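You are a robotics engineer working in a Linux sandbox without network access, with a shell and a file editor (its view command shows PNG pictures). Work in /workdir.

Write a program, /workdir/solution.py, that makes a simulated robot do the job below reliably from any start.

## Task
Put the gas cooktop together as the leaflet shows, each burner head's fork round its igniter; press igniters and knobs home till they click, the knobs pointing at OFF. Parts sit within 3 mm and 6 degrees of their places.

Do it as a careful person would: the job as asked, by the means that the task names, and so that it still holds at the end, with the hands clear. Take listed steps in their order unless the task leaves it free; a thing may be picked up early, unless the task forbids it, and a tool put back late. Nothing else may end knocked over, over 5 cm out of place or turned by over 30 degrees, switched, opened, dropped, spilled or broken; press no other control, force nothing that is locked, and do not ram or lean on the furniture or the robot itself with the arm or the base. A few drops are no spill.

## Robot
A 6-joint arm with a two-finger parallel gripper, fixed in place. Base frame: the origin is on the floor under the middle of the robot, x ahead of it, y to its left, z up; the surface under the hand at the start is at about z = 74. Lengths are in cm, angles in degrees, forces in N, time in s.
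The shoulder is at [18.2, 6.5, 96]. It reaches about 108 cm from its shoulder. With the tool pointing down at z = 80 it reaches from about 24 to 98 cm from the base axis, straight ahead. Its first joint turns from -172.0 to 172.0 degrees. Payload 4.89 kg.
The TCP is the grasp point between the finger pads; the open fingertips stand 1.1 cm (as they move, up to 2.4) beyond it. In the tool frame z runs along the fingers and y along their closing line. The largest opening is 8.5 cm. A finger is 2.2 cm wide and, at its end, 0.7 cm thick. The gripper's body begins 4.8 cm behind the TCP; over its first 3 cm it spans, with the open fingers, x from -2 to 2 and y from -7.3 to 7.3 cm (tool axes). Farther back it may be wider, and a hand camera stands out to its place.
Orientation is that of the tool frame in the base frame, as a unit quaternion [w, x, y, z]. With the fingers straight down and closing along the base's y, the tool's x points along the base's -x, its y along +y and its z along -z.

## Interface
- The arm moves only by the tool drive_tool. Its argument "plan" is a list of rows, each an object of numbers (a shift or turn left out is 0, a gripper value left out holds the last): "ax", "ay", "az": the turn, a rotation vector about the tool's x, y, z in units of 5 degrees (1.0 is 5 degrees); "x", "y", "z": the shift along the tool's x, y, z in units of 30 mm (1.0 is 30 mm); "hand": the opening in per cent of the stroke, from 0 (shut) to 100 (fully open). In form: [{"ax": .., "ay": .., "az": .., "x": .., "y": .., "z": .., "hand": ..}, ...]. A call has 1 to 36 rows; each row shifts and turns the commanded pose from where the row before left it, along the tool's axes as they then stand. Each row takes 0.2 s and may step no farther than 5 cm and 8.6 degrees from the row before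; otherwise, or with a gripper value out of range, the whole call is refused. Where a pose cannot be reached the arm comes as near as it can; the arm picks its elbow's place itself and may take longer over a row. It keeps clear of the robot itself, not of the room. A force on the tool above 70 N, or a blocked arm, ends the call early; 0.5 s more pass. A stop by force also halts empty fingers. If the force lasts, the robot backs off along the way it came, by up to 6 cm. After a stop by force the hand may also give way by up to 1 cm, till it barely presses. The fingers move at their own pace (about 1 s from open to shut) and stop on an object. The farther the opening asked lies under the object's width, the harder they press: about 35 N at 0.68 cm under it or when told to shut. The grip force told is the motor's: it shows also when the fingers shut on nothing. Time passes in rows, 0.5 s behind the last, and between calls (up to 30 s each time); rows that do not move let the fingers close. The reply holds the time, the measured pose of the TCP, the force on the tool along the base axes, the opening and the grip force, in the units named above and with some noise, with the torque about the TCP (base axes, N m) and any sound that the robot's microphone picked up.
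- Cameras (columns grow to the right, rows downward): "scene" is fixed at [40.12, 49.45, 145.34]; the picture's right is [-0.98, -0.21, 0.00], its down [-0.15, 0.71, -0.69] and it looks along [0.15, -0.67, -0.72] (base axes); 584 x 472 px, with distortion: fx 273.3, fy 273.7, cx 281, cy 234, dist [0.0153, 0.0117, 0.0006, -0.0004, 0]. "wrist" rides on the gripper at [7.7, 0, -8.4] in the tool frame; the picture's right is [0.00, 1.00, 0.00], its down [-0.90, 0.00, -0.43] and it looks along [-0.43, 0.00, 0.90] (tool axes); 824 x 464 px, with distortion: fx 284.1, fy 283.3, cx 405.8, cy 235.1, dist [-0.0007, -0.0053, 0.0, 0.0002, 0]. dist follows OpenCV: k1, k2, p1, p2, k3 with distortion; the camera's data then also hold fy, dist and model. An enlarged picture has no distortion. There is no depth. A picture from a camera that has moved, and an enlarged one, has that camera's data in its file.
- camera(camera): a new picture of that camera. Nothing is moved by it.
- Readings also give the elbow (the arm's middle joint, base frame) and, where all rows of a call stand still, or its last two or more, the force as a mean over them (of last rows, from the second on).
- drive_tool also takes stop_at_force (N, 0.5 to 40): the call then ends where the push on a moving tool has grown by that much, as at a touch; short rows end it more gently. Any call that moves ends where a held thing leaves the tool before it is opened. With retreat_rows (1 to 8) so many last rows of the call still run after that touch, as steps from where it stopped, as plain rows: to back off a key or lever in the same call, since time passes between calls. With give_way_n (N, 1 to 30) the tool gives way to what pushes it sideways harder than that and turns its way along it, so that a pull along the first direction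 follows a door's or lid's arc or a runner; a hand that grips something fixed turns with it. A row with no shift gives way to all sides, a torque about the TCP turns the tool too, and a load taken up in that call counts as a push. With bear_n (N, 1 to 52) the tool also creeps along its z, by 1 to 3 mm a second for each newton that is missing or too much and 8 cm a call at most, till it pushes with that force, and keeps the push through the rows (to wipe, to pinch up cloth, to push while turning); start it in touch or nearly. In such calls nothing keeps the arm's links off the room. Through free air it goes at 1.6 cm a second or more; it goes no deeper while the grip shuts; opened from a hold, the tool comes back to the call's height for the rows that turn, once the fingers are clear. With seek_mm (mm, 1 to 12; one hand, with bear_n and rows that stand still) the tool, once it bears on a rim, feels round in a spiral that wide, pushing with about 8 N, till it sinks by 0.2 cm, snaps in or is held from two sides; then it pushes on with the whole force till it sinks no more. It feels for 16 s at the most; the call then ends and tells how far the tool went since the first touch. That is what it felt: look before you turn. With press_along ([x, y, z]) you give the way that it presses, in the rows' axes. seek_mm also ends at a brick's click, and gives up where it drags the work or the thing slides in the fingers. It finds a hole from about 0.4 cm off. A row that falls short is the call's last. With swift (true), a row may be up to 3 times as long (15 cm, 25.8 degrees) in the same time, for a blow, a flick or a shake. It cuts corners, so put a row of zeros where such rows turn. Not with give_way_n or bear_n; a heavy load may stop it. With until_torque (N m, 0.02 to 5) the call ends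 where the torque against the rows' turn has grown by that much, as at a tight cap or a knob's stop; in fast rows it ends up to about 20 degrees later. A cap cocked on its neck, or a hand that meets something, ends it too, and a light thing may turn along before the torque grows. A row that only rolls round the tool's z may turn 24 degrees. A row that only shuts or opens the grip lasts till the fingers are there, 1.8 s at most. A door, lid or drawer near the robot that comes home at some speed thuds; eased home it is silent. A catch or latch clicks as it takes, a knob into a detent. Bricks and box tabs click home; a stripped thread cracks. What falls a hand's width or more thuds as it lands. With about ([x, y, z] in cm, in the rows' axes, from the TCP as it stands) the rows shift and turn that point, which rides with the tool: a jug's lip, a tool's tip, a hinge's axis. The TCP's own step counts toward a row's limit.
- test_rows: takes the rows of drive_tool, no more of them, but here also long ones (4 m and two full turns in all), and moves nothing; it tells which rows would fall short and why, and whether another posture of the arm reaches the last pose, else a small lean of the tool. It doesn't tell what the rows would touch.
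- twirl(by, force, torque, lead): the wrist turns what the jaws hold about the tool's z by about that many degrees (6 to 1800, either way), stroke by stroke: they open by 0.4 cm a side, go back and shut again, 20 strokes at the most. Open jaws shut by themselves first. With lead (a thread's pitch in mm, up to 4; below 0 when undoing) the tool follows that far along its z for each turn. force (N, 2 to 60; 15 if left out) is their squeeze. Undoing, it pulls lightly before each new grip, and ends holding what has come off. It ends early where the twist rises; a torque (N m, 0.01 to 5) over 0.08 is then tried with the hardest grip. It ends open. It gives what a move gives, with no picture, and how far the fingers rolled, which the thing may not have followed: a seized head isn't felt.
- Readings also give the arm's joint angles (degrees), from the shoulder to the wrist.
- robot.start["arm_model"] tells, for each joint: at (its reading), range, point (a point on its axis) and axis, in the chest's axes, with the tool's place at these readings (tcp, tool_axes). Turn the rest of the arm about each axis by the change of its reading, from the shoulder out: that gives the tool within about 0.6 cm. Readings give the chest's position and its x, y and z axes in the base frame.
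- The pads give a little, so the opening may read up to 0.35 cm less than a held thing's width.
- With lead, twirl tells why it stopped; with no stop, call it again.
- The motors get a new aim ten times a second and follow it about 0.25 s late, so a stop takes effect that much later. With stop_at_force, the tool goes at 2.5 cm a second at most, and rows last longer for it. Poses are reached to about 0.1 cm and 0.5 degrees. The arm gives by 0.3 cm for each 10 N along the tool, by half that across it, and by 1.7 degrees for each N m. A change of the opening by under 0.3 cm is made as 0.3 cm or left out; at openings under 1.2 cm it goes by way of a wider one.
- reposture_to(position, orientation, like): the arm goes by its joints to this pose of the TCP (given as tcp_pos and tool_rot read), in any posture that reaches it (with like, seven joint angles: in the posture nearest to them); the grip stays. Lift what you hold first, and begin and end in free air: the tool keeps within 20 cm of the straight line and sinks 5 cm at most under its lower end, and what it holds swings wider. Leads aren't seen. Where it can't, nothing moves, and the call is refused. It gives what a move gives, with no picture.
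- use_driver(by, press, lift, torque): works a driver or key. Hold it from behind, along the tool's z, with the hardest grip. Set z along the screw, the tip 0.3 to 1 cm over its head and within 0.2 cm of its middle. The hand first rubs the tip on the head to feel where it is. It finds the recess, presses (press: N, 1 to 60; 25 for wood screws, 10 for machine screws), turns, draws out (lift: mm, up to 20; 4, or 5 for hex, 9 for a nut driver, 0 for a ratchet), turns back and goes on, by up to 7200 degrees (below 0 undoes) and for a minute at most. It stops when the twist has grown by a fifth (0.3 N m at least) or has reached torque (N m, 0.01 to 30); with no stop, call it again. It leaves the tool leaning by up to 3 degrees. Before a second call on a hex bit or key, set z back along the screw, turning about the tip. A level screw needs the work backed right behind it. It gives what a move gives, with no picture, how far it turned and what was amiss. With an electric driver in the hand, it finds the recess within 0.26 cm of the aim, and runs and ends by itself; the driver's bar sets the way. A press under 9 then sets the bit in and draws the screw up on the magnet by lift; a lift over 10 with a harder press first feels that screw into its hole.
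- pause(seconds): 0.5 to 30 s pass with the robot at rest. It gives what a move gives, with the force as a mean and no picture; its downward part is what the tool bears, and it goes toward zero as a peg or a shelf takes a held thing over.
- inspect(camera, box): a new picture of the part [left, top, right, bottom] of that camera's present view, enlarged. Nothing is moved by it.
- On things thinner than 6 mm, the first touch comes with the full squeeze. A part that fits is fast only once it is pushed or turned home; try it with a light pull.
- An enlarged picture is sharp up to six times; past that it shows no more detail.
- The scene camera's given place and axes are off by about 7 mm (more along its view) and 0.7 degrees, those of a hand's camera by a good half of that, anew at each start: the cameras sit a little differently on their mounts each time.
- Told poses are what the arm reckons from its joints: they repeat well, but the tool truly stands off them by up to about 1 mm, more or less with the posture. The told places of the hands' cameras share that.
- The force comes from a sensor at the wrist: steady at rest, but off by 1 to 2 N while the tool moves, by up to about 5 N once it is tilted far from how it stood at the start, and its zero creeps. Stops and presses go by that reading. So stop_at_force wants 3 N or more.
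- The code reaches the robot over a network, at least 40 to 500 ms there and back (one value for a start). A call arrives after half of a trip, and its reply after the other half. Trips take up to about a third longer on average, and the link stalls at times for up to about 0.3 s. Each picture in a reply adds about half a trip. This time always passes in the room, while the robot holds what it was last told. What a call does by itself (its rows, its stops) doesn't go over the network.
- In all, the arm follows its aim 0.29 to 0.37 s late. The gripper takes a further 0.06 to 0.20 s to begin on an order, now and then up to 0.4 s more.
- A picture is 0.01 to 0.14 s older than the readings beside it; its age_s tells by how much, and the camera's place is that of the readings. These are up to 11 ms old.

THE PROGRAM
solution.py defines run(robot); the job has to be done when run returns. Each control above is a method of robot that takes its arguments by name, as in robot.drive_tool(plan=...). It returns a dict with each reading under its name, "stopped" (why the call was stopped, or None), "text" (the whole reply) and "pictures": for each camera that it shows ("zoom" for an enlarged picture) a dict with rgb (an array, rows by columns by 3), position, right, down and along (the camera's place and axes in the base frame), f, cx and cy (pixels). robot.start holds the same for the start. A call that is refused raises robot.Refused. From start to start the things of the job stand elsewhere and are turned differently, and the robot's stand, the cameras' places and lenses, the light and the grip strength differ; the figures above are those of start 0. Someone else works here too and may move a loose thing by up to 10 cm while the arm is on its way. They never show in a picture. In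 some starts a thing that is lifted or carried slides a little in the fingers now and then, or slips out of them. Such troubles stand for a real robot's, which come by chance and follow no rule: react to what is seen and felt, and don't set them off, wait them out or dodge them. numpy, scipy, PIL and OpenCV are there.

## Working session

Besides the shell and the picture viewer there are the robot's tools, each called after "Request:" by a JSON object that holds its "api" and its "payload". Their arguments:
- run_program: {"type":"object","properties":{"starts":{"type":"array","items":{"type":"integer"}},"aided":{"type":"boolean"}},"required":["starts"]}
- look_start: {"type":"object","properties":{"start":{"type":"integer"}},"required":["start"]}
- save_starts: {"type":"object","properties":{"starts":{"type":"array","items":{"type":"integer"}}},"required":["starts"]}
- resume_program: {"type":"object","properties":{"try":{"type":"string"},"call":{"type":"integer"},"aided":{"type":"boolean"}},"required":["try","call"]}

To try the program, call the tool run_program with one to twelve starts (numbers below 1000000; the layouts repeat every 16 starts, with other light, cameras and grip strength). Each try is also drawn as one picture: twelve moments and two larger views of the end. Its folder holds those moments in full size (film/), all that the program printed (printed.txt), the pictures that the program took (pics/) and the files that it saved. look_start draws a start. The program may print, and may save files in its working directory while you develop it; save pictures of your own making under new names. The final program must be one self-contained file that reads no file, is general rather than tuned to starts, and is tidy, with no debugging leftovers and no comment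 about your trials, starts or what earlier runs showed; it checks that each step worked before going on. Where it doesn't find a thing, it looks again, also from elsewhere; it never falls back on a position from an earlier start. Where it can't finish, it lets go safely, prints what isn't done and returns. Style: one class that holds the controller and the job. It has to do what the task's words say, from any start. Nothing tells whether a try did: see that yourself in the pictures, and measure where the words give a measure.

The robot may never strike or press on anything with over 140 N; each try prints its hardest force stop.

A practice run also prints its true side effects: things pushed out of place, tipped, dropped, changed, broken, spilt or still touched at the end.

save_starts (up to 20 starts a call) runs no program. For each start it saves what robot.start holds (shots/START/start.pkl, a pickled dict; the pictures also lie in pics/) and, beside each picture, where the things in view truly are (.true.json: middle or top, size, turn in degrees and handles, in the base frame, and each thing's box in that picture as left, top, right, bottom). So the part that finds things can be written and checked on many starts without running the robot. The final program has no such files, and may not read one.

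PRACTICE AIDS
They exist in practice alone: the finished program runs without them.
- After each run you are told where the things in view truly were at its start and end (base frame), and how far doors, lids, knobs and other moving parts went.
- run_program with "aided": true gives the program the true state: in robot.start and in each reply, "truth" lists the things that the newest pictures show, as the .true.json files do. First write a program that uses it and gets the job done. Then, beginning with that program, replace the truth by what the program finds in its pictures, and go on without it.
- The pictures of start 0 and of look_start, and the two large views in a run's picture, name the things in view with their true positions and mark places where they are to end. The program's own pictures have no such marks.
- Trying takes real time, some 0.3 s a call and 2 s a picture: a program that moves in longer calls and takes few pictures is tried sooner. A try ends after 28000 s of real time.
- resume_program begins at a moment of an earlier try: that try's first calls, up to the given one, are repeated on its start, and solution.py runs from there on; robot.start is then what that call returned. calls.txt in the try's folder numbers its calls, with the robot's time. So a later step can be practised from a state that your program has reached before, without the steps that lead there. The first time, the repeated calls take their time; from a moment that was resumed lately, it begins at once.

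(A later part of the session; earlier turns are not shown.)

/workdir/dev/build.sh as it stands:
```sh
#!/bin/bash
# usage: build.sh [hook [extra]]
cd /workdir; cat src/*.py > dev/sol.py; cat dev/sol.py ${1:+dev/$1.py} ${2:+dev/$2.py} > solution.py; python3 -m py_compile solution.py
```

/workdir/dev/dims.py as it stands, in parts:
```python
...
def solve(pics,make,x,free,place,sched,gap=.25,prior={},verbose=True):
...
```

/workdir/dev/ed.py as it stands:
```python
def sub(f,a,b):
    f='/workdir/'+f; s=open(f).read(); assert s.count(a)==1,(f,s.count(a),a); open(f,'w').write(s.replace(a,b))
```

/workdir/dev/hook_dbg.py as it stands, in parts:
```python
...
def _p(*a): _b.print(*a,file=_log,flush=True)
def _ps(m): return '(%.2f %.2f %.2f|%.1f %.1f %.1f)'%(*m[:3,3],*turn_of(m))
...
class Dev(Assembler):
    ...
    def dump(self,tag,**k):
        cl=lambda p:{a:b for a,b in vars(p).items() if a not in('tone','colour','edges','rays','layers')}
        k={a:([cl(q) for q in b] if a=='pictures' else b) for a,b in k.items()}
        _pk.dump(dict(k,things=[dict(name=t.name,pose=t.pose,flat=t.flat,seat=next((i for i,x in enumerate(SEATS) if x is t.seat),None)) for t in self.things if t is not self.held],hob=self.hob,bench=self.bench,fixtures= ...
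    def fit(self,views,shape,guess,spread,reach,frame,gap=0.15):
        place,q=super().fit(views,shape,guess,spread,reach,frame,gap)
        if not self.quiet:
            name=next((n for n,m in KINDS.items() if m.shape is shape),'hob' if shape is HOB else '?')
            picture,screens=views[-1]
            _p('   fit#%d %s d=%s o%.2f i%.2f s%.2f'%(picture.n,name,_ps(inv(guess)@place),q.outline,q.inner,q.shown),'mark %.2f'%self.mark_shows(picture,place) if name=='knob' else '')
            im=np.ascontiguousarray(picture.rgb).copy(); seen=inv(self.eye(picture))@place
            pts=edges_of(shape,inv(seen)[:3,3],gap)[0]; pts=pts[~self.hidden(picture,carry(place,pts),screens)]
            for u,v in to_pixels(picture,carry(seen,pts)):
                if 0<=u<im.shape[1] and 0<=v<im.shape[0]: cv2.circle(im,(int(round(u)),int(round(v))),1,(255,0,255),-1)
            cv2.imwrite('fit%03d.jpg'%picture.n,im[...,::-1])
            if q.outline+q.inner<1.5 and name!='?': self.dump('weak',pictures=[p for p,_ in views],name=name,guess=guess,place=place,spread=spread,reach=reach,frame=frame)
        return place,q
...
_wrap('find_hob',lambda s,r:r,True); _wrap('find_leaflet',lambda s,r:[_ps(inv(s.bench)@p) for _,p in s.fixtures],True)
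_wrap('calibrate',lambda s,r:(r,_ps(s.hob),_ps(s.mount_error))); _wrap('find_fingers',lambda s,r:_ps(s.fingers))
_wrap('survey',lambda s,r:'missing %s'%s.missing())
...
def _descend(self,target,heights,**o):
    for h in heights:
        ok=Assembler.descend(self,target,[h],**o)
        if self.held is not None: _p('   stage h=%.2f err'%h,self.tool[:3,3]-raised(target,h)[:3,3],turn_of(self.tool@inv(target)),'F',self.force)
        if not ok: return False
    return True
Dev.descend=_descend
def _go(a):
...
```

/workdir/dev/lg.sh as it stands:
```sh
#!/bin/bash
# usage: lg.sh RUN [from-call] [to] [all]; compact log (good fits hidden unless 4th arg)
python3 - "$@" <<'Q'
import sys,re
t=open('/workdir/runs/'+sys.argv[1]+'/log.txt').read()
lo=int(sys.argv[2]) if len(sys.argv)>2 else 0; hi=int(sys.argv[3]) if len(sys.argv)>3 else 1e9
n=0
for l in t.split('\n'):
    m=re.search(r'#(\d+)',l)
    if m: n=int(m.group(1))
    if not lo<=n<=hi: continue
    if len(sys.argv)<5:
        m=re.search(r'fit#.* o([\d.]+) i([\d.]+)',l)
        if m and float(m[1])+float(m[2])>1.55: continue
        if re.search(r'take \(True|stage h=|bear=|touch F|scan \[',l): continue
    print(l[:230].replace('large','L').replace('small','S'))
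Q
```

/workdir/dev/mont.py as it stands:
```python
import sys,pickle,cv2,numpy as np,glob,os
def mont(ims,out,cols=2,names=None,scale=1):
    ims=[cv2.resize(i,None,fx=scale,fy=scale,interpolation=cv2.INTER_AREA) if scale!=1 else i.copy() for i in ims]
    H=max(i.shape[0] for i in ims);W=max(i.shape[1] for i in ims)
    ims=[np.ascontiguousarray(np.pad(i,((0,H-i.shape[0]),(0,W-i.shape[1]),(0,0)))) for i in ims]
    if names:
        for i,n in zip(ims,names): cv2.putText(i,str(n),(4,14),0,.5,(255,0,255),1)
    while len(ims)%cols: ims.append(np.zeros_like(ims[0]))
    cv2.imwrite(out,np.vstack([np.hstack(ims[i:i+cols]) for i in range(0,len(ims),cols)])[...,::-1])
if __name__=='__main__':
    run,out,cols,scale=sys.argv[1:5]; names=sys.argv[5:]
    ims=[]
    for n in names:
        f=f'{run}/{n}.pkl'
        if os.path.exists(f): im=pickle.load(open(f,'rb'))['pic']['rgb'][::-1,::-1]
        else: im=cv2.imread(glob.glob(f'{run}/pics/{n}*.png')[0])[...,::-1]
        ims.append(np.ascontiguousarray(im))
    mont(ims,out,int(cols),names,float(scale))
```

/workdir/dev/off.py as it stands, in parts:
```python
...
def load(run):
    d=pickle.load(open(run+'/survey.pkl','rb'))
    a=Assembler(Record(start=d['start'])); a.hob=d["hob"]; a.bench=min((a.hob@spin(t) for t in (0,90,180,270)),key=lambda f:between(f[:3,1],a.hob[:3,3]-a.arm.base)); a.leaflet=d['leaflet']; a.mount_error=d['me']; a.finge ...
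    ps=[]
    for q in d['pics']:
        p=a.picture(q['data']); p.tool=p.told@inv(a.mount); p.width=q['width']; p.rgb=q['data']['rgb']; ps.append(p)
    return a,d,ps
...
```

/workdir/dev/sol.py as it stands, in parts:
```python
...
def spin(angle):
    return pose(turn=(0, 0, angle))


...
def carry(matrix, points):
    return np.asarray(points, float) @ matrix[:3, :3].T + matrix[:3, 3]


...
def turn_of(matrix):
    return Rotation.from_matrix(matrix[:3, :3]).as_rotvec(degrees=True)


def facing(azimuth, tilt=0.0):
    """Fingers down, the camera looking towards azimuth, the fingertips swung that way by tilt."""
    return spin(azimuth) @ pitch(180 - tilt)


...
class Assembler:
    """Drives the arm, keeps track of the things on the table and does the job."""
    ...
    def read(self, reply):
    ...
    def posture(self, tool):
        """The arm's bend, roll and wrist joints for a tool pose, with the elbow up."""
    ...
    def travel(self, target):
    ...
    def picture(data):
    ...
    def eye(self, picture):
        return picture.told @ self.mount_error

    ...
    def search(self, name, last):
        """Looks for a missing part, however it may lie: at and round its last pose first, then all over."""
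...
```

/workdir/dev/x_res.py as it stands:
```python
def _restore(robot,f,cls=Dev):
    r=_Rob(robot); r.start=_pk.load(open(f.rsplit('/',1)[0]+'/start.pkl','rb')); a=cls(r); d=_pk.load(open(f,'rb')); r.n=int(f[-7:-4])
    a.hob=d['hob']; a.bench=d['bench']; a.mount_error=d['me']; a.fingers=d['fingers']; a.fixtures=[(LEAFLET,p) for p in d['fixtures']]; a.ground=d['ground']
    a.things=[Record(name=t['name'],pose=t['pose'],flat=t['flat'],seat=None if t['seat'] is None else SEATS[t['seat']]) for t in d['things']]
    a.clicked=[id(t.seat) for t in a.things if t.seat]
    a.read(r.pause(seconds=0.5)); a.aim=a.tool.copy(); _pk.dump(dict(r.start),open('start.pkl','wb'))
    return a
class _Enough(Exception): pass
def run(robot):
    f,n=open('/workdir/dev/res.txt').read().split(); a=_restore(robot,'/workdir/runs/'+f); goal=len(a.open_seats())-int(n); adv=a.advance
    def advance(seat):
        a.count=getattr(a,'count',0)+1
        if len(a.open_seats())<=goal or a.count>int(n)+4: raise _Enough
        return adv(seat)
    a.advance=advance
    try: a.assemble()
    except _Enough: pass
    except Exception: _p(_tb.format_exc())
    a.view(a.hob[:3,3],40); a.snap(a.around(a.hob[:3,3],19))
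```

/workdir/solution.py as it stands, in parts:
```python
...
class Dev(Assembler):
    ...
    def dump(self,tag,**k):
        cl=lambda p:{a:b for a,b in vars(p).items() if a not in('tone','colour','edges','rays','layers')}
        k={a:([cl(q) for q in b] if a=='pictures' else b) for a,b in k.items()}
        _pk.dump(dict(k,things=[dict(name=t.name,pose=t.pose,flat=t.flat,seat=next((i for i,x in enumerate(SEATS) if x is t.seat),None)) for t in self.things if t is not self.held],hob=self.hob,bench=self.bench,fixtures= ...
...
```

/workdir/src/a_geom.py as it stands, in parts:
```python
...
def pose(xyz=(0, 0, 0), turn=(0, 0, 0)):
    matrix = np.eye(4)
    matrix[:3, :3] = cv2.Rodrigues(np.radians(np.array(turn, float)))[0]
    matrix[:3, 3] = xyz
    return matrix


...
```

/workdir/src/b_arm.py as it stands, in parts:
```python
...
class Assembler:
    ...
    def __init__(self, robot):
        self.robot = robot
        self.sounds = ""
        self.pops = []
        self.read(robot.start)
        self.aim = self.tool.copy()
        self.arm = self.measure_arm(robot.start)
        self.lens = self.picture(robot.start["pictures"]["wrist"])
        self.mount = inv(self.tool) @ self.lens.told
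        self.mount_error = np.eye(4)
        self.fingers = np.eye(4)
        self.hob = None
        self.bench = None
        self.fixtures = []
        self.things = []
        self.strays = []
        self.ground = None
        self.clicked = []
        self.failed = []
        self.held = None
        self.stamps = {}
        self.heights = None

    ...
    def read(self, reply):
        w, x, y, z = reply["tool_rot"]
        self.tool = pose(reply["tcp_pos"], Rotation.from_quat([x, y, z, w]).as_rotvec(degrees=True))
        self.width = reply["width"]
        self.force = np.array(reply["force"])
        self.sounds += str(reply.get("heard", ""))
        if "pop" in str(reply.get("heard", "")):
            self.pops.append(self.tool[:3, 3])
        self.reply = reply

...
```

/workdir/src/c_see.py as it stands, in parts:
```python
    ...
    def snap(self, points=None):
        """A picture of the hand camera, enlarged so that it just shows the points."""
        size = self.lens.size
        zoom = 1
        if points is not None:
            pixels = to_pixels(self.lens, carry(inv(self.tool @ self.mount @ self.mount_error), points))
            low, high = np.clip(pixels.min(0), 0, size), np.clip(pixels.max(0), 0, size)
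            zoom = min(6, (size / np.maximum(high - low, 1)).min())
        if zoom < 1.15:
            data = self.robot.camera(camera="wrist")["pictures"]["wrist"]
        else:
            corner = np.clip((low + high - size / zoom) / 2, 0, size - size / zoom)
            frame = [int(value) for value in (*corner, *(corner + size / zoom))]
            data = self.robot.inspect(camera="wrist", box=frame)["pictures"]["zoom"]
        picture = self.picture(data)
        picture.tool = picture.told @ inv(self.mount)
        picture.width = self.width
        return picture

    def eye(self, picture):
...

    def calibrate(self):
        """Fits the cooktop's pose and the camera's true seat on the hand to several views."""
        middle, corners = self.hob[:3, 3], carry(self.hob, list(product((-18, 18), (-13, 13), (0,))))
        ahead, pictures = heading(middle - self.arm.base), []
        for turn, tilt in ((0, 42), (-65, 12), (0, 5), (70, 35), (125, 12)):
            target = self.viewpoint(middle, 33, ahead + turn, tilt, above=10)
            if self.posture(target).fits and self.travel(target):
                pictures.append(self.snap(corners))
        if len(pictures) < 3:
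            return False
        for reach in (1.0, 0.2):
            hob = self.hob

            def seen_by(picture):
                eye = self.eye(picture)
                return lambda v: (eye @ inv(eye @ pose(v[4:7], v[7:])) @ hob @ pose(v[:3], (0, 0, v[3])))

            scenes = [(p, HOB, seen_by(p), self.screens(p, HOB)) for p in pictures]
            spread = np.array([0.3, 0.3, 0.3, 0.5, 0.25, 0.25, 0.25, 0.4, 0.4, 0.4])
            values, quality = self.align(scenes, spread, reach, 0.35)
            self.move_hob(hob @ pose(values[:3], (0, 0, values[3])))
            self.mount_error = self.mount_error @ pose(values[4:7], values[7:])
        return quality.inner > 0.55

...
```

Request:
{"api": "run_program", "payload": {"starts": [11]}}

```text
start 11: the program ran to its end; ended at 25 s after 18 calls; force stops 0; side effects: none; picture: runs/027_start11/film.png
truly, at the start (base frame, cm): two-burner cooktop body middle [69.7, -36.1, 77.6], turned -131.0 degrees; large drip ring middle [82.4, 4.2, 74.6], turned 42.0 degrees; large burner head middle [91.0, -23.5, 75.0], turned 19.0 degrees; large flame cap middle [64.1, -11.4, 74.7], turned -116.0 degrees; pan support middle [105.9, -15.2, 76.7], turned 25.0 degrees; chrome bezel middle [86.3, -10.6, 74.4], turned -118.0 degrees; small drip ring middle [28.3, -58.8, 74.6], turned 161.0 degrees; small burner head middle [61.6, -61.7, 75.0], turned 67.0 degrees; small flame cap middle [41.7, -36.7, 74.7], turned -54.0 degrees; pan support middle [49.6, -71.1, 76.7], turned 111.0 degrees; chrome bezel middle [52.1, -52.3, 74.4], turned -27.0 degrees; gas knob middle [72.9, -2.4, 75.5], turned -78.0 degrees; white igniter middle [53.6, -25.9, 74.6], turned -13.0 degrees; gas knob middle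 [47.9, -46.2, 75.5], turned -14.0 degrees; white igniter middle [49.0, -31.9, 74.6], turned -3.0 degrees
truly, at the end (base frame, cm): two-burner cooktop body middle [69.7, -36.1, 77.6], turned -131.0 degrees; large drip ring middle [82.4, 4.2, 74.6], turned 42.0 degrees; large burner head middle [91.0, -23.5, 75.0], turned 19.0 degrees; large flame cap middle [64.1, -11.4, 74.7], turned -116.0 degrees; pan support middle [105.9, -15.2, 76.7], turned 25.0 degrees; chrome bezel middle [86.3, -10.6, 74.4], turned -118.0 degrees; small drip ring middle [28.3, -58.8, 74.6], turned 161.0 degrees; small burner head middle [61.6, -61.7, 75.0], turned 67.0 degrees; small flame cap middle [41.7, -36.7, 74.7], turned -54.0 degrees; pan support middle [49.6, -71.1, 76.7], turned 111.0 degrees; chrome bezel middle [52.1, -52.3, 74.4], turned -27.0 degrees; gas knob middle [72.9, -2.4, 75.5], turned -78.0 degrees; white igniter middle [53.6, -25.9, 74.6], turned -13.0 degrees; gas knob middle [47.9, -46.2, 75.5], turned -14.0 degrees; white igniter middle [49.0, -31.9, 74.6], turned -3.0 degrees
start [ 7.57 -0.06 -8.47] [-19.939 -20.069  88.406]
at start [ 7.56 -0.06 -8.47] [-19.955 -20.071  88.419] zoom [ 7.56 -0.06 -8.47] tool [ 23.4  -54.7  103.65]
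pause [ 7.57 -0.06 -8.47] [-19.939 -20.069  88.406] zoom [ 7.57 -0.06 -8.47] tool [ 23.4  -54.7  103.65]
moved [ 7.569 -0.04  -8.411] [-19.881 -20.074  88.383] zoom [ 7.569 -0.05  -8.411] tool [5.740e+01 8.000e-02 1.074e+02]
   dict_keys([])
moved [ 7.627 -0.09  -8.464] [-19.932 -20.053  88.402] zoom [ 7.613 -0.086 -8.464] tool [ 60.17 -35.19 109.65]
   dict_keys([])
moved [ 7.702  0.119 -8.452] [-20.092 -19.988  88.336] zoom [ 7.702  0.119 -8.452] tool [ 54.18 -37.86 104.64]
   dict_keys([])
moved [ 7.821 -0.012 -8.456] [-19.933 -19.982  88.407] zoom [ 7.821 -0.012 -8.456] tool [ 66.06  23.56 109.61]
   dict_keys([])
```

```bash
cd /workdir; cat runs/027_start11/printed.txt; dev/build.sh hook_dbg
```

```text
start [ 7.57 -0.06 -8.47] [-19.939 -20.069  88.406]
at start [ 7.56 -0.06 -8.47] [-19.955 -20.071  88.419] zoom [ 7.56 -0.06 -8.47] tool [ 23.4  -54.7  103.65]
pause [ 7.57 -0.06 -8.47] [-19.939 -20.069  88.406] zoom [ 7.57 -0.06 -8.47] tool [ 23.4  -54.7  103.65]
moved [ 7.569 -0.04  -8.411] [-19.881 -20.074  88.383] zoom [ 7.569 -0.05  -8.411] tool [5.740e+01 8.000e-02 1.074e+02]
   dict_keys([])
moved [ 7.627 -0.09  -8.464] [-19.932 -20.053  88.402] zoom [ 7.613 -0.086 -8.464] tool [ 60.17 -35.19 109.65]
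   dict_keys([])
moved [ 7.702  0.119 -8.452] [-20.092 -19.988  88.336] zoom [ 7.702  0.119 -8.452] tool [ 54.18 -37.86 104.64]
   dict_keys([])
moved [ 7.821 -0.012 -8.456] [-19.933 -19.982  88.407] zoom [ 7.821 -0.012 -8.456] tool [ 66.06  23.56 109.61]
   dict_keys([])
```

```bash
cd /workdir; cat > dev/x_mount.py <<'E'
def run(robot):
    a=Assembler(robot); out=[(a.tool,a.tool,a.lens.told)]
    rng=np.random.default_rng(1)
    for k in range(40):
        az,tilt,roll,r=rng.uniform(-60,20),rng.uniform(-30,45),rng.uniform(-150,150),rng.uniform(45,95)
        t=facing(az+roll,tilt); t[:3,3]=carry(spin(az),(r,0,rng.uniform(112,118)))
        if len(out)<16 and a.posture(t).fits and a.travel(t):
            first=a.tool
            q=a.picture(robot.inspect(camera='wrist',box=[200,100,600,325])['pictures']['zoom'])
            a.read(robot.pause(seconds=0.5)); out.append((first,a.tool,q.told))
    _pk.dump(out,open('mount.pkl','wb'))
import pickle as _pk
E
cat dev/sol.py dev/x_mount.py > solution.py
```

```text
(no output)
```

Request:
{"api": "run_program", "payload": {"starts": [11]}}

```text
start 11: the program ran to its end; ended at 86 s after 45 calls; force stops 0; side effects: none; picture: runs/028_start11/film.png
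truly, at the start (base frame, cm): two-burner cooktop body middle [69.7, -36.1, 77.6], turned -131.0 degrees; large drip ring middle [82.4, 4.2, 74.6], turned 42.0 degrees; large burner head middle [91.0, -23.5, 75.0], turned 19.0 degrees; large flame cap middle [64.1, -11.4, 74.7], turned -116.0 degrees; pan support middle [105.9, -15.2, 76.7], turned 25.0 degrees; chrome bezel middle [86.3, -10.6, 74.4], turned -118.0 degrees; small drip ring middle [28.3, -58.8, 74.6], turned 161.0 degrees; small burner head middle [61.6, -61.7, 75.0], turned 67.0 degrees; small flame cap middle [41.7, -36.7, 74.7], turned -54.0 degrees; pan support middle [49.6, -71.1, 76.7], turned 111.0 degrees; chrome bezel middle [52.1, -52.3, 74.4], turned -27.0 degrees; gas knob middle [72.9, -2.4, 75.5], turned -78.0 degrees; white igniter middle [53.6, -25.9, 74.6], turned -13.0 degrees; gas knob middle [47.9, -46.2, 75.5], turned -14.0 degrees; white igniter middle [49.0, -31.9, 74.6], turned -3.0 degrees
truly, at the end (base frame, cm): two-burner cooktop body middle [69.7, -36.1, 77.6], turned -131.0 degrees; large drip ring middle [82.4, 4.2, 74.6], turned 42.0 degrees; large burner head middle [91.0, -23.5, 75.0], turned 19.0 degrees; large flame cap middle [64.1, -11.4, 74.7], turned -116.0 degrees; pan support middle [105.9, -15.2, 76.7], turned 25.0 degrees; chrome bezel middle [86.3, -10.6, 74.4], turned -118.0 degrees; small drip ring middle [28.3, -58.8, 74.6], turned 161.0 degrees; small burner head middle [61.6, -61.7, 75.0], turned 67.0 degrees; small flame cap middle [41.7, -36.7, 74.7], turned -54.0 degrees; pan support middle [49.6, -71.1, 76.7], turned 111.0 degrees; chrome bezel middle [52.1, -52.3, 74.4], turned -27.0 degrees; gas knob middle [72.9, -2.4, 75.5], turned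 -78.0 degrees; white igniter middle [53.6, -25.9, 74.6], turned -13.0 degrees; gas knob middle [47.9, -46.2, 75.5], turned -14.0 degrees; white igniter middle [49.0, -31.9, 74.6], turned -3.0 degrees
```

```bash
cd /workdir; dev/build.sh hook_dbg; cat > dev/t14.py <<'E'
from st import *
np.set_printoptions(precision=3)
out=pickle.load(open('/workdir/runs/028_start11/mount.pkl','rb'))
for k in (0,1):
    A=np.vstack([np.hstack([o[2][:3,:3],np.eye(3)]) for o in out]); b=np.concatenate([o[k][:3,3]-o[2][:3,3] for o in out])
    x=np.linalg.lstsq(A,b,rcond=None)[0]; res=(b-A@x).reshape(-1,3)
    print(k,x,'rms',res.std(0)); 
for o,r in zip(out,res): print(o[1][:3,3],r,'settle',o[1][:3,3]-o[0][:3,3], turn_of(inv(o[1])@o[2]))
E
cd dev; python3 t14.py
```

```text
0 [ 0.007  3.286 10.959 -0.107  0.058  0.017] rms [0.016 0.015 0.018]
1 [ 0.003  3.284 10.968 -0.105  0.062  0.026] rms [0.015 0.016 0.021]
[ 23.4  -54.7  103.65] [-0.012  0.012 -0.011] settle [0. 0. 0.] [-19.939 -20.069  88.406]
[ 65.09 -31.96 112.19] [-0.001 -0.013  0.012] settle [-0.02 -0.02  0.01] [-20.052 -20.096  88.364]
[ 84.47   0.4  113.82] [ 0.003  0.001 -0.014] settle [-0.01 -0.02  0.  ] [-19.975 -20.054  88.356]
[ 50.53 -22.23 113.61] [ 0.014 -0.002 -0.028] settle [ 0.02  0.02 -0.02] [-19.964 -20.096  88.318]
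[ 53.02  -1.89 117.8 ] [-0.011 -0.014 -0.019] settle [ 0.01 -0.01 -0.01] [-20.074 -20.052  88.268]
[ 66.15  15.67 112.41] [-0.002  0.002  0.01 ] settle [ 0.   -0.01  0.  ] [-19.957 -20.029  88.306]
[ 57.35  -8.8  117.05] [-0.01  -0.009 -0.015] settle [ 0.01  0.01 -0.01] [-20.009 -20.052  88.267]
[ 49.49 -17.32 116.95] [ 0.021  0.003 -0.013] settle [0. 0. 0.] [-19.853 -19.962  88.39 ]
[ 84.8   -7.87 113.17] [-0.008 -0.01  -0.029] settle [-0.01  0.    0.01] [-20.118 -20.1    88.412]
[ 44.39 -49.11 115.56] [0.025 0.01  0.016] settle [ 0.02  0.01 -0.01] [-19.978 -20.046  88.416]
[ 55.16  -6.94 117.  ] [-0.005 -0.002 -0.015] settle [ 0.   -0.02  0.  ] [-19.902 -19.908  88.452]
[ 36.68 -52.25 113.92] [ 0.035 -0.032  0.001] settle [0.01 0.01 0.  ] [-20.043 -19.926  88.516]
[ 45.12  -3.67 113.56] [-0.016 -0.014  0.038] settle [ 0.   -0.02  0.  ] [-19.922 -20.056  88.408]
[ 57.41 -28.34 116.37] [-0.01   0.035  0.039] settle [0.   0.02 0.01] [-19.984 -19.994  88.39 ]
[ 75.88 -10.17 116.87] [-0.003  0.029  0.025] settle [0.   0.03 0.02] [-20.04  -19.971  88.416]
[ 50.66 -59.65 114.82] [-0.019  0.005  0.005] settle [0.01 0.02 0.01] [-19.972 -20.107  88.509]
```

```bash
cd /workdir; python3 - <<'E'
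import sys; sys.path.insert(0,'dev')
from ed import sub
sub('src/b_arm.py','''        self.pops = []
        self.read(robot.start)''','''        self.pops = []
        self.offset = np.zeros(3)
        self.read(robot.start)''')
sub('src/b_arm.py','''        self.tool = pose(reply["tcp_pos"], Rotation''','''        self.tool = pose(reply["tcp_pos"] - self.offset, Rotation''')
sub('src/c_see.py','''        picture.width = self.width
        return picture
''','''        picture.gap = self.tool[:3, 3] - picture.tool[:3, 3]
        picture.width = self.width
        return picture
''')
sub('src/c_see.py','''    def calibrate(self):''','''    def match_readings(self, pictures):
        """The tool's told places stand a little off the camera's; takes that offset out of the readings."""
        matrix = np.vstack([np.hstack([picture.told[:3, :3], np.eye(3)]) for picture in pictures])
        gaps = np.concatenate([picture.gap for picture in pictures])
        values = np.linalg.solve(matrix.T @ matrix + 0.05 * np.eye(6), matrix.T @ gaps)
        self.mount = self.mount @ pose(-values[:3])
        self.offset = self.offset + values[3:]
        self.tool, self.aim = pose(-values[3:]) @ self.tool, pose(-values[3:]) @ self.aim

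    def calibrate(self):''')
sub('src/c_see.py','''            return False
        for reach in (1.0, 0.2):''','''            return False
        self.match_readings(pictures)
        for reach in (1.0, 0.2):''')
sub('dev/hook_dbg.py',"me=self.mount_error,","me=self.mount_error,mount=self.mount,offset=self.offset,")
sub('dev/hook_dbg.py',"(r,_ps(s.hob),_ps(s.mount_error)))","(r,_ps(s.hob),_ps(s.mount_error),s.mount[:3,3],s.offset))")
sub('dev/hook_dbg.py',"_p('   fit#%d %s d=%s o%.2f i%.2f s%.2f'%(picture.n,name,_ps(inv(guess)@place),q.outline,q.inner,q.shown),","_p('   fit#%d %s d=%s o%.2f i%.2f s%.2f g%.2f'%(picture.n,name,_ps(inv(guess)@place),q.outline,q.inner,q.shown,norm(picture.gap)),")
sub('dev/x_res.py',"a.mount_error=d['me'];","a.mount_error=d['me']; a.mount=d.get('mount',a.mount); a.offset=d.get('offset',a.offset);")
sub('dev/st.py',"a.mount_error=d['me'];","a.mount_error=d['me']; a.mount=d.get('mount',a.mount);")
E
dev/build.sh hook_dbg; sed -n 1,113p src/a_geom.py
```

```text
"""Puts the two-burner gas cooktop together in the order of its leaflet.

Lengths are in cm and angles in degrees; poses are 4 x 4 matrices. Everything is
found by fitting the edges of solid models to pictures of the hand camera.
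"""
from functools import lru_cache
from itertools import product
from types import SimpleNamespace as Record

import cv2
import numpy as np
from numpy.linalg import inv, norm
from scipy.ndimage import median_filter
from scipy.spatial import cKDTree
from scipy.spatial.transform import Rotation

# ---------------------------------------------------------------- poses

UP = np.array([0.0, 0.0, 1.0])


def pose(xyz=(0, 0, 0), turn=(0, 0, 0)):
    matrix = np.eye(4)
    matrix[:3, :3] = cv2.Rodrigues(np.radians(np.array(turn, float)))[0]
    matrix[:3, 3] = xyz
    return matrix


def spin(angle):
    return pose(turn=(0, 0, angle))


def pitch(angle):
    return pose(turn=(0, angle, 0))


def raised(matrix, height):
    return pose((0, 0, height)) @ matrix


def carry(matrix, points):
    return np.asarray(points, float) @ matrix[:3, :3].T + matrix[:3, 3]


def unit(vectors):
    return vectors / np.maximum(norm(vectors, axis=-1, keepdims=True), 1e-12)


def heading(vector):
    return np.degrees(np.arctan2(vector[1], vector[0]))


def between(a, b):
    return np.degrees(np.arccos(np.clip(unit(a) @ unit(b), -1, 1)))


def turn_of(matrix):
    return Rotation.from_matrix(matrix[:3, :3]).as_rotvec(degrees=True)


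def facing(azimuth, tilt=0.0):
    """Fingers down, the camera looking towards azimuth, the fingertips swung that way by tilt."""
    return spin(azimuth) @ pitch(180 - tilt)


# ---------------------------------------------------------------- solid models
# A shape is a list of solids. A "lathe" is a profile of (radius, height) turned about an upright
# axis, a "block" is a box, a "mass" is a box without sharp edges and a "mark" a painted patch.


def lathe(profile, at=(0, 0)):
    return "lathe", np.array([*at, 0.0]), np.array(profile, float)


def box(a, b, sort="block"):
    return sort, np.minimum(a, b).astype(float), np.maximum(a, b).astype(float)


def tube(bore, radius, low, high, bevel_in, bevel_out, at=(0, 0)):
    return lathe([(radius, low), (radius, high - bevel_out), (radius - bevel_out, high),
                  (bore + bevel_in, high), (bore, high - bevel_in), (bore, low)], at)


def peg(radius, low, high, bevel, at=(0, 0)):
    return lathe([(radius, low), (radius, high - bevel), (radius - bevel, high), (0, high)], at)


def ring_shape(r):
    return [lathe([(r, 0), (r, 1.16), (r - 0.2, 1.16), (r - 0.48, 0.41), (r - 1.42, 0.41),
                   (r - 1.61, 0.84), (r - 1.81, 0.84), (r - 1.81, 0)])]


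def head_shape(r):
    crown = lathe([(0, 0), (1.85, 0), (1.85, 0.85), (r, 0.85), (r, 2.02), (r - 0.04, 2.06),
                   (r - 0.5, 2.06), (r - 0.6, 1.96), (r - 0.6, 1.47), (0, 1.47)])
    return [crown] + [box((r - 0.3, s * 0.73, 0.92), (r + 1.4, s * 1.03, 1.35)) for s in (-1, 1)]


def cap_shape(r):
    return [lathe([(0, 0), (r - 0.7, 0), (r - 0.7, 0.55), (r, 0.55), (r, 1.12), (r - 0.08, 1.23),
                   (0, 1.4)])]


def support_shape():
    bars = [((-6.75, 6.75, 1.6), (7.45, 7.45, 2.42)), ((-0.33, 6.75, 2.42), (0.33, 7.45, 4.33)),
            ((-0.33, 2.2, 4.33), (0.33, 7.46, 5.32))]
    shape = []
    for quarter in map(spin, (0, 90, 180, 270)):
        shape += [box(*carry(quarter, corners)) for corners in bars]
        shape.append(lathe([(0, 0), (0.37, 0), (0.445, 0.08), (0.445, 1.6)],
                           carry(quarter, (7.1, 7.1, 0))[:2]))
    return shape
```

Request:
{"api": "run_program", "payload": {"starts": [11,0,6,8]}}

```text
start 11: the program ran to its end; ended at 642 s after 375 calls; force stops 0; side effects: none; picture: runs/029_start11/film.png
truly, at the start (base frame, cm): two-burner cooktop body middle [69.7, -36.1, 77.6], turned -131.0 degrees; large drip ring middle [82.4, 4.2, 74.6], turned 42.0 degrees; large burner head middle [91.0, -23.5, 75.0], turned 19.0 degrees; large flame cap middle [64.1, -11.4, 74.7], turned -116.0 degrees; pan support middle [105.9, -15.2, 76.7], turned 25.0 degrees; chrome bezel middle [86.3, -10.6, 74.4], turned -118.0 degrees; small drip ring middle [28.3, -58.8, 74.6], turned 161.0 degrees; small burner head middle [61.6, -61.7, 75.0], turned 67.0 degrees; small flame cap middle [41.7, -36.7, 74.7], turned -54.0 degrees; pan support middle [49.6, -71.1, 76.7], turned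 111.0 degrees; chrome bezel middle [52.1, -52.3, 74.4], turned -27.0 degrees; gas knob middle [72.9, -2.4, 75.5], turned -78.0 degrees; white igniter middle [53.6, -25.9, 74.6], turned -13.0 degrees; gas knob middle [47.9, -46.2, 75.5], turned -14.0 degrees; white igniter middle [49.0, -31.9, 74.6], turned -3.0 degrees
truly, at the end (base frame, cm): two-burner cooktop body middle [69.7, -36.1, 77.6], turned -131.0 degrees; large drip ring middle [77.9, -32.4, 79.6], turned 13.0 degrees; large burner head middle [77.9, -33.0, 81.0], turned -86.0 degrees; large flame cap middle [77.8, -32.3, 82.1], turned -128.0 degrees; pan support middle [77.8, -32.3, 81.7], turned -41.0 degrees; chrome bezel middle [68.7, -24.6, 79.4], turned -130.0 degrees; small drip ring middle [67.1, -44.7, 79.6], turned -164.0 degrees; small burner head middle [67.2, -45.4, 81.0], turned -86.0 degrees; small flame cap middle [67.1, -44.7, 82.1], turned -34.0 degrees; pan support middle [67.2, -44.8, 81.7], turned 139.0 degrees; chrome bezel middle [58.0, -37.0, 79.4], turned 35.0 degrees; gas knob middle [68.7, -24.5, 81.4], turned -130.0 degrees; white igniter middle [67.4, -48.0, 81.4], turned 114.0 degrees; gas knob middle [58.0, -36.9, 81.4], turned -130.0 degrees; white igniter middle [78.1, -36.1, 81.4], turned -118.0 degrees; gas cooktop leaflet middle [88.5, -61.4, 87.3], turned -146.0 degrees

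start 0: the program ran to its end; ended at 582 s after 356 calls; force stops 0; side effects: none; picture: runs/029_start0/film.png
truly, at the start (base frame, cm): two-burner cooktop body middle [65.8, -28.5, 77.6], turned -135.0 degrees; large drip ring middle [82.5, 16.3, 74.6], turned -15.0 degrees; large burner head middle [83.6, -6.7, 75.0], turned 146.0 degrees; large flame cap middle [68.0, 9.8, 74.7], turned -135.0 degrees; pan support middle [96.0, -0.4, 76.7], turned 44.0 degrees; chrome bezel middle [71.9, 0.1, 74.4], turned 148.0 degrees; small drip ring middle [21.6, -38.8, 74.6], turned 72.0 degrees; small burner head middle [58.1, -52.7, 75.0], turned 33.0 degrees; small flame cap middle [52.2, -47.5, 74.7], turned -17.0 degrees; pan support middle [36.6, -54.1, 76.7], turned 87.0 degrees; chrome bezel middle [39.4, -34.5, 74.4], turned 5.0 degrees; gas knob middle [65.6, -3.8, 75.5], turned 21.0 degrees; white igniter middle [56.9, -13.1, 74.6], turned -63.0 degrees; gas knob middle [46.9, -22.9, 75.5], turned -40.0 degrees; white igniter middle [53.7, -15.2, 74.6], turned 155.0 degrees; igniter holder middle [50.7, -9.5, 74.8], turned -135.0 degrees
truly, at the end (base frame, cm): two-burner cooktop body middle [65.8, -28.5, 77.6], turned -135.0 degrees; large drip ring middle [74.2, -25.3, 79.6], turned -45.0 degrees; large burner head middle [74.2, -25.9, 81.0], turned -89.0 degrees; large flame cap middle [74.2, -25.3, 82.1], turned -180.0 degrees; pan support middle [74.3, -25.3, 81.7], turned 45.0 degrees; chrome bezel middle [65.6, -16.9, 79.4], turned 133.0 degrees; small drip ring middle [62.6, -37.0, 79.6], turned 116.0 degrees; small burner head middle [62.7, -37.6, 81.0], turned -90.0 degrees; small flame cap middle [62.8, -36.9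, 82.1], turned 58.0 degrees; pan support middle [62.7, -37.0, 81.7], turned 135.0 degrees; chrome bezel middle [54.2, -28.5, 79.4], turned -9.0 degrees; gas knob middle [65.7, -16.8, 81.4], turned -135.0 degrees; white igniter middle [74.2, -29.0, 81.4], turned -95.0 degrees; gas knob middle [54.2, -28.5, 81.4], turned -135.0 degrees; white igniter middle [62.7, -40.2, 81.4], turned -120.0 degrees; gas cooktop leaflet middle [91.5, -45.0, 87.3], turned -117.0 degrees
truly, parts that move: red mailer right inner wall turns from 90 (shut) to 0 (open) degrees: 0 at the start, 0 to 0 on the way, 0 at the end

start 6: the program ran to its end; ended at 702 s after 354 calls; force stops 0; side effects: none; picture: runs/029_start6/film.png
truly, at the start (base frame, cm): two-burner cooktop body middle [68.6, -15.0, 77.6], turned -137.0 degrees; large drip ring middle [89.2, 24.1, 74.6], turned -10.0 degrees; large burner head middle [93.7, 1.0, 75.0], turned 20.0 degrees; large flame cap middle [83.7, 4.4, 74.7], turned -125.0 degrees; pan support middle [107.9, 12.9, 76.7], turned -100.0 degrees; chrome bezel middle [75.6, 13.1, 74.4], turned 11.0 degrees; small drip ring middle [29.3, -33.5, 74.6], turned -150.0 degrees; small burner head middle [55.3, -37.0, 75.0], turned -70.0 degrees; small flame cap middle [44.5, -31.4, 74.7], turned 117.0 degrees; pan support middle [47.5, -56.8, 76.7], turned 108.0 degrees; chrome bezel middle [39.4, -21.2, 74.4], turned -159.0 degrees; gas knob middle [66.3, 10.0, 75.5], turned -127.0 degrees; white igniter middle [61.5, 4.2, 74.6], turned 42.0 degrees; gas knob middle [46.4, -11.2, 75.5], turned 174.0 degrees; white igniter middle [50.7, -2.5, 74.6], turned 21.0 degrees
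truly, at the end (base frame, cm): two-burner cooktop body middle [68.6, -15.0, 77.6], turned -137.0 degrees; large drip ring middle [77.1, -12.2, 79.6], turned -42.0 degrees; large burner head middle [77.1, -12.8, 81.0], turned -93.0 degrees; large flame cap middle [77.1, -12.1, 82.1], turned 173.0 degrees; pan support middle [77.2, -12.1, 81.7], turned -138.0 degrees; chrome bezel middle [69.0, -3.4, 79.4], turned -22.0 degrees; small drip ring middle [65.1, -23.2, 79.6], turned -123.0 degrees; small burner head middle [65.1, -23.9, 81.0], turned -92.0 degrees; small flame cap middle [65.2, -23.2, 82.1], turned -165.0 degrees; pan support middle [65.0, -23.3, 81.7], turned 133.0 degrees; chrome bezel middle [57.0, -14.4, 79.4], turned -146.0 degrees; gas knob middle [69.0, -3.3, 81.4], turned -138.0 degrees; white igniter middle [77.0, -15.9, 81.4], turned -79.0 degrees; gas knob middle [57.0, -14.5, 81.4], turned -137.0 degrees; white igniter middle [65.0, -26.5, 81.4], turned 175.0 degrees; gas cooktop leaflet middle [90.1, -35.6, 87.3], turned -124.0 degrees
truly, parts that move: red mailer right inner wall turns from 90 (shut) to 0 (open) degrees: 0 at the start, 0 to 0 on the way, 0 at the end

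start 8: the program ran to its end; ended at 618 s after 348 calls; force stops 0; side effects: none; picture: runs/029_start8/film.png
truly, at the start (base frame, cm): two-burner cooktop body middle [73.5, -18.3, 77.6], turned -135.0 degrees; large drip ring middle [94.2, 17.4, 74.6], turned 1.0 degrees; large burner head middle [93.2, -4.2, 75.0], turned 167.0 degrees; large flame cap middle [70.1, 3.3, 74.7], turned 158.0 degrees; pan support middle [109.6, -0.3, 76.7], turned 141.0 degrees; chrome bezel middle [84.9, 2.8, 74.4], turned -133.0 degrees; small drip ring middle [38.6, -41.2, 74.6], turned -57.0 degrees; small burner head middle [60.3, -36.0, 75.0], turned -57.0 degrees; small flame cap middle [48.3, -18.5, 74.7], turned 82.0 degrees; pan support middle [54.2, -53.2, 76.7], turned 85.0 degrees; chrome bezel middle [53.9, -30.8, 74.4], turned -119.0 degrees; gas knob middle [77.8, 8.6, 75.5], turned -107.0 degrees; white igniter middle [61.5, 0.4, 74.6], turned -98.0 degrees; gas knob middle [40.3, -26.9, 75.5], turned 96.0 degrees; white igniter middle [52.4, -12.8, 74.6], turned -165.0 degrees; igniter holder middle [58.3, -9.1, 74.8], turned -133.0 degrees
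truly, at the end (base frame, cm): two-burner cooktop body middle [73.5, -18.3, 77.6], turned -135.0 degrees; large drip ring middle [82.0, -15.2, 79.6], turned -28.0 degrees; large burner head middle [82.0, -15.8, 81.0], turned -90.0 degrees; large flame cap middle [82.0, -15.1, 82.1], turned 143.0 degrees; pan support middle [82.0, -15.0, 81.7], turned 135.0 degrees; chrome bezel middle [73.5, -6.7, 79.4], turned -179.0 degrees; small drip ring middle [70.4, -26.7, 79.6], turned -27.0 degrees; small burner head middle [70.4, -27.4, 81.0], turned -90.0 degrees; small flame cap middle [70.4, -26.7, 82.1], turned 82.0 degrees; pan support middle [70.4, -26.7, 81.7], turned 135.0 degrees; chrome bezel middle [61.8, -18.2, 79.4], turned -29.0 degrees; gas knob middle [73.5, -6.6, 81.4], turned -135.0 degrees; white igniter middle [82.0, -18.8, 81.4], turned -148.0 degrees; gas knob middle [61.9, -18.2, 81.4], turned -135.0 degrees; white igniter middle [70.4, -29.9, 81.4], turned -119.0 degrees; gas cooktop leaflet middle [94.8, -37.2, 87.3], turned -131.0 degrees
```

```bash
cd /workdir; cat > dev/an.sh <<'E'
#!/bin/bash
# anomalies only, for each run dir given
for r in "$@"; do echo "== $r"; head -3 /workdir/runs/$r/printed.txt
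python3 - $r <<'Q'
import sys,re
t=open('/workdir/runs/'+sys.argv[1]+'/log.txt').read()
on=False; out=[]
for l in t.split('\n'):
    if 'survey' in l:
        on=True
        if 'missing []' in l: continue
    if 'calibrate' in l and 'True' in l and not on: continue
    if not on and not re.search('False|Trace|Error|stop: row',l): continue
    m=re.search(r'fit#.* o([\d.]+) i([\d.]+)',l)
    if m and (float(m[1])+float(m[2])>1.32 or ' hob ' in l): continue
    if re.search(r'take \(True|stage h=|touch F|scan \[|====|lower \(True|plan .*seat (\[\d+s\])?$|port_turn|fork_turn None|review True|attitudes|triangulate \(|search .* missing \[\]|travel False|set_down False',l): continue
    if 'bear=' in l and not re.search('seek|pop|thud|left the',l): continue
    if l.strip(): out.append(l[:150].replace('large','L').replace('small','S'))
print('\n'.join(out[:int(__import__('os').environ.get('N',25))]))
Q
done
E
chmod +x dev/an.sh; dev/an.sh 029_start{11,0,6,8}; grep -h "calibrate\|find_fingers" runs/029_*/log.txt | cut -c1-170; grep -ho " g0\.[0-9]*" runs/029_*/log.txt | sort | uniq -c | tr '\n' ' '
```

```text
== 029_start11
   #49  stop: row 8: the held thing left the tool F [0.1, 0.6, 0.0] w 0.0 z 81.06 
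#52 lose LOST L drip ring at (-31.9 -12.0 -0.59 tilt 1) 
   fit#55 S drip ring d=(-0.33 -0.32 0.00|0.0 0.0 0.0) o0.31 i0.30 s1.00 g0.01 
#89 plan igniter at (2.4 -18.6 -4.42 tilt 90) cost inf  
#112 plan igniter at (2.4 -18.6 -4.42 tilt 90) cost inf  
#112 way_out ('(2.26 -19.43 -1.41|-42.1 175.0 0.0)', array([0.89, 0.45])) 
#123 lose LOST igniter at (3.4 -18.1 -4.38 tilt 90) 
#123 roll_out True 
#127 examine ('(3.6 -18.0 -4.40 tilt 90)', 'flat', '') [6s]
   #190  stop: row 7: the held thing left the tool F [-0.1, 0.5, 0.6] w 1.16 z 83.07 
#193 lose LOST L flame cap at (-13.7 -15.5 1.51 tilt 0) 
   fit#196 S flame cap d=(-0.09 0.05 0.00|0.0 0.0 0.0) o0.34 i0.22 s1.00 g0.03 
   #289  stop: row 5: the held thing left the tool F [-0.7, 0.0, 0.0] w 1.68 z 83.76 
#292 lose LOST bezel at (21.5 -3.8 2.52 tilt 0) 
   fit#295 S flame cap d=(0.02 0.02 0.06|0.0 0.0 0.0) o1.00 i0.26 s1.00 g0.01 
== 029_start0
#96 plan igniter at (-0.7 -18.6 -4.41 tilt 90) cost 3.2 w1.2 tilt 0->0 open 3.0 STAGE (-4.3 -18.3 -4.40 tilt 90) 
   #227  stop: row 5: the held thing left the tool F [1.9, -0.5, 0.8] w 1.8 z 81.81 
#230 lose LOST pan support at (31.8 -1.3 -3.31 tilt 0) 
   #321 bear=8 seek=3 stop: row 8: it sank and bears again, or is held from two sides F [0.3, 0.9, 0.5] w 1.21 z 84.6 
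#321 lower (False, '(-0.05 -0.02 0.53|1.2 -0.2 0.1)', 'Fz', 0.5) 
#351 fork_turn 347.14285714285717 
== 029_start6
#96 plan igniter at (4.0 -21.3 -4.41 tilt 90) cost 3.0 w1.2 tilt 0->0 open 3.0 STAGE (23.0 -9.1 -4.40 tilt 90) 
   fit#113 igniter d=(-0.01 -0.36 -0.13|-1.2 0.0 -0.0) o0.69 i0.13 s1.00 g0.05 
#195 lose LOST S flame cap at (28.9 -4.5 -4.93 tilt 0) 
#195 take (False, 'w', 0.0) 
#197 examine False 
   fit#200 bezel d=(0.02 -0.05 -0.01|0.0 0.0 0.0) o0.49 i0.48 s1.00 g0.05 
#287 take (False, 'w', 4.95) 
#336 fork_turn 347.14285714285717 
#349 fork_turn 347.14285714285717 
== 029_start8
#51 lose LOST L drip ring at (-39.9 -10.8 -4.97 tilt 0) 
#51 take (False, 'w', 0.0) 
#53 examine False 
#113 plan igniter at (10.8 -19.5 -4.41 tilt 90) cost 4.5 w2.9 tilt 15->15 open 4.7 STAGE (35.0 -12.2 -4.40 tilt 90) [6s]
#15 calibrate (True, '(65.80 -28.54 78.99|-0.0 -0.0 -134.8)', '(-0.24 0.05 -0.18|0.0 0.5 -0.0)', array([ 7.69,  0.02, -8.44]), array([ 0.13, -0.05, -0.01])) 
#16 find_fingers (-0.00 0.00 -0.02|-0.0 0.0 -0.0) 
#15 calibrate (True, '(69.90 -36.33 78.98|-0.0 -0.0 -130.6)', '(-0.19 0.02 0.06|-0.1 -0.4 -0.0)', array([ 7.69,  0.03, -8.44]), array([-0.1 ,  0.07, -0.01])) 
#16 find_fingers (-0.02 -0.03 0.01|0.0 0.0 -0.0) 
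#15 calibrate (True, '(68.90 -15.03 78.97|-0.0 -0.0 -137.0)', '(-0.23 0.15 0.81|-0.5 -0.1 -0.3)', array([ 7.68,  0.01, -8.46]), array([-0.12, -0.02, -0.01])) 
#16 find_fingers (-0.04 -0.01 -0.03|-0.0 0.0 0.0) 
#15 calibrate (True, '(73.70 -18.46 79.03|-0.0 -0.0 -135.1)', '(0.06 0.06 0.19|-0.6 -0.0 0.1)', array([ 7.68,  0.01, -8.45]), array([-0.1 ,  0.04, -0.02])) 
#16 find_fingers (-0.01 -0.01 -0.05|0.0 -0.0 -0.0) 
      3  g0.00      44  g0.01      77  g0.02     123  g0.03      59  g0.04      52  g0.05      21  g0.06       7  g0.07       3  g0.08       1  g0.12 
```

```bash
cd /workdir; dev/lg.sh 029_start0 310 334 all | cut -c1-150 | head -32; echo; dev/lg.sh 029_start6 284 292 all | cut -c1-150 | head; echo; dev/lg.sh 029_start6 186 204 all | cut -c1-150 | head -20;  dev/lg.sh 029_start6 110 118 all | cut -c1-150 | head
```

```text
#313 take (True, 'w', 1.21) 
   fit#315 hob d=(0.02 0.05 0.02|0.0 0.0 -0.0) o0.62 i0.89 s0.11 g0.03 
   fit#316 knob d=(-0.01 0.02 -0.01|-0.9 -0.1 -0.4) o0.97 i0.96 s0.64 g0.03 mark 0.49
   stage h=2.15 err [ 0.04 -0.   -0.01] [0.19 0.1  0.12] F [ 0.   0.9 -0.7]
   stage h=1.75 err [-0.05 -0.05 -0.03] [-0.37 -0.05  0.12] F [-0.1  0.7 -0.7]
   #319 stop=4 stop: row 4: touch F [0.4, 0.9, -0.6] w 1.21 z 85.66 
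   stage h=-0.25 err [-0.03 -0.    1.84] [-0.26 -0.09  0.12] F [ 0.4  0.9 -0.6]
   #320 bear=5 stop:  F [-0.8, 1.0, 8.0] w 1.21 z 84.56 
   #321 bear=8 seek=3 stop: row 8: it sank and bears again, or is held from two sides F [0.3, 0.9, 0.5] w 1.21 z 84.6 
#321 lower (False, '(-0.05 -0.02 0.53|1.2 -0.2 0.1)', 'Fz', 0.5) 
   fit#324 hob d=(-0.01 0.04 0.02|0.0 0.0 0.0) o0.58 i0.88 s0.11 g0.01 
   fit#325 knob d=(-0.00 -0.07 -0.24|0.1 0.1 -0.1) o0.88 i0.97 s0.69 g0.02 mark 0.58
   stage h=2.15 err [-0.08 -0.01  0.01] [-0.05 -0.09 -0.04] F [ 0.5  1.2 -0.5]
   stage h=1.75 err [ 0.07 -0.   -0.02] [-0.05 -0.09 -0.04] F [ 0.2  0.4 -0.6]
   #328 stop=4 stop: row 6: touch F [-0.6, 1.7, -0.3] w 1.21 z 85.71 
   stage h=-0.25 err [0.05 0.03 1.65] [-0.05 -0.09 -0.04] F [-0.6  1.7 -0.3]
   #329 bear=5 stop:  F [-0.8, 0.7, -0.8] w 1.21 z 84.71 
   #330 bear=14 stop:  F [-5.7, 2.6, 14.4] w 1.21 z 84.44 snap
#332 lower (True, '(-0.02 -0.07 0.13|-0.3 -0.3 -0.0)', 'Fz', 7.8) 

   fit#285 bezel d=(0.01 0.15 0.02|0.0 -0.0 -0.0) o0.97 i0.97 s0.86 g0.03 
#285 advance ==== S bezel True open 2 t=582 cpu=57 
#285 plan knob at (-15.4 -20.1 -5.00 tilt 0) cost 1.0 w1.2 tilt 0->0 open 3.0 seat 
   fit#287 knob d=(-0.06 0.02 -0.00|0.0 0.0 14.1) o0.99 i0.85 s1.00 g0.04 mark -1.29
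#287 take (False, 'w', 4.95) 
#287 advance ==== L knob True open 2 t=588 cpu=57 
#287 plan knob at (-15.3 -20.1 -5.00 tilt 0) cost 0.6 w1.2 tilt 0->0 open 3.0 seat 
   fit#289 knob d=(0.02 0.10 -0.00|0.0 0.0 0.1) o0.98 i0.94 s1.00 g0.02 mark 1.00

   fit#187 S flame cap d=(-0.03 -0.14 0.03|0.0 0.0 -0.0) o0.98 i0.93 s1.00 g0.03 
#195 lose LOST S flame cap at (28.9 -4.5 -4.93 tilt 0) 
#195 take (False, 'w', 0.0) 
#195 advance ==== S S flame cap True open 7 t=410 cpu=49 
#197 attitudes [] 
#197 examine False 
#199 scan [(1.97, 'S flame cap'), (1.23, 'bezel')] 
   fit#200 bezel d=(0.02 -0.05 -0.01|0.0 0.0 0.0) o0.49 i0.48 s1.00 g0.05 
   fit#200 S flame cap d=(0.03 0.01 0.00|0.0 0.0 0.0) o1.00 i0.72 s1.00 g0.05 
#200 search S flame cap missing [] 
#200 plan S flame cap at (23.8 -8.0 -4.99 tilt 0) cost 1.2 w4.8 tilt 10->10 open 6.6 seat 
   fit#202 S flame cap d=(0.07 0.01 0.03|0.0 0.0 -0.0) o0.98 i0.89 s1.00 g0.04 
#111 advance ==== S igniter True open 11 t=236 cpu=43 
#111 plan igniter at (23.0 -9.1 -4.40 tilt 90) cost 1.2 w1.2 tilt 55->35 open 3.0 seat 
   fit#113 igniter d=(-0.01 -0.36 -0.13|-1.2 0.0 -0.0) o0.69 i0.13 s1.00 g0.05 
   fit#115 igniter d=(0.01 -0.39 -0.06|-0.5 0.0 -0.0) o0.96 i0.92 s1.00 g0.03 
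```

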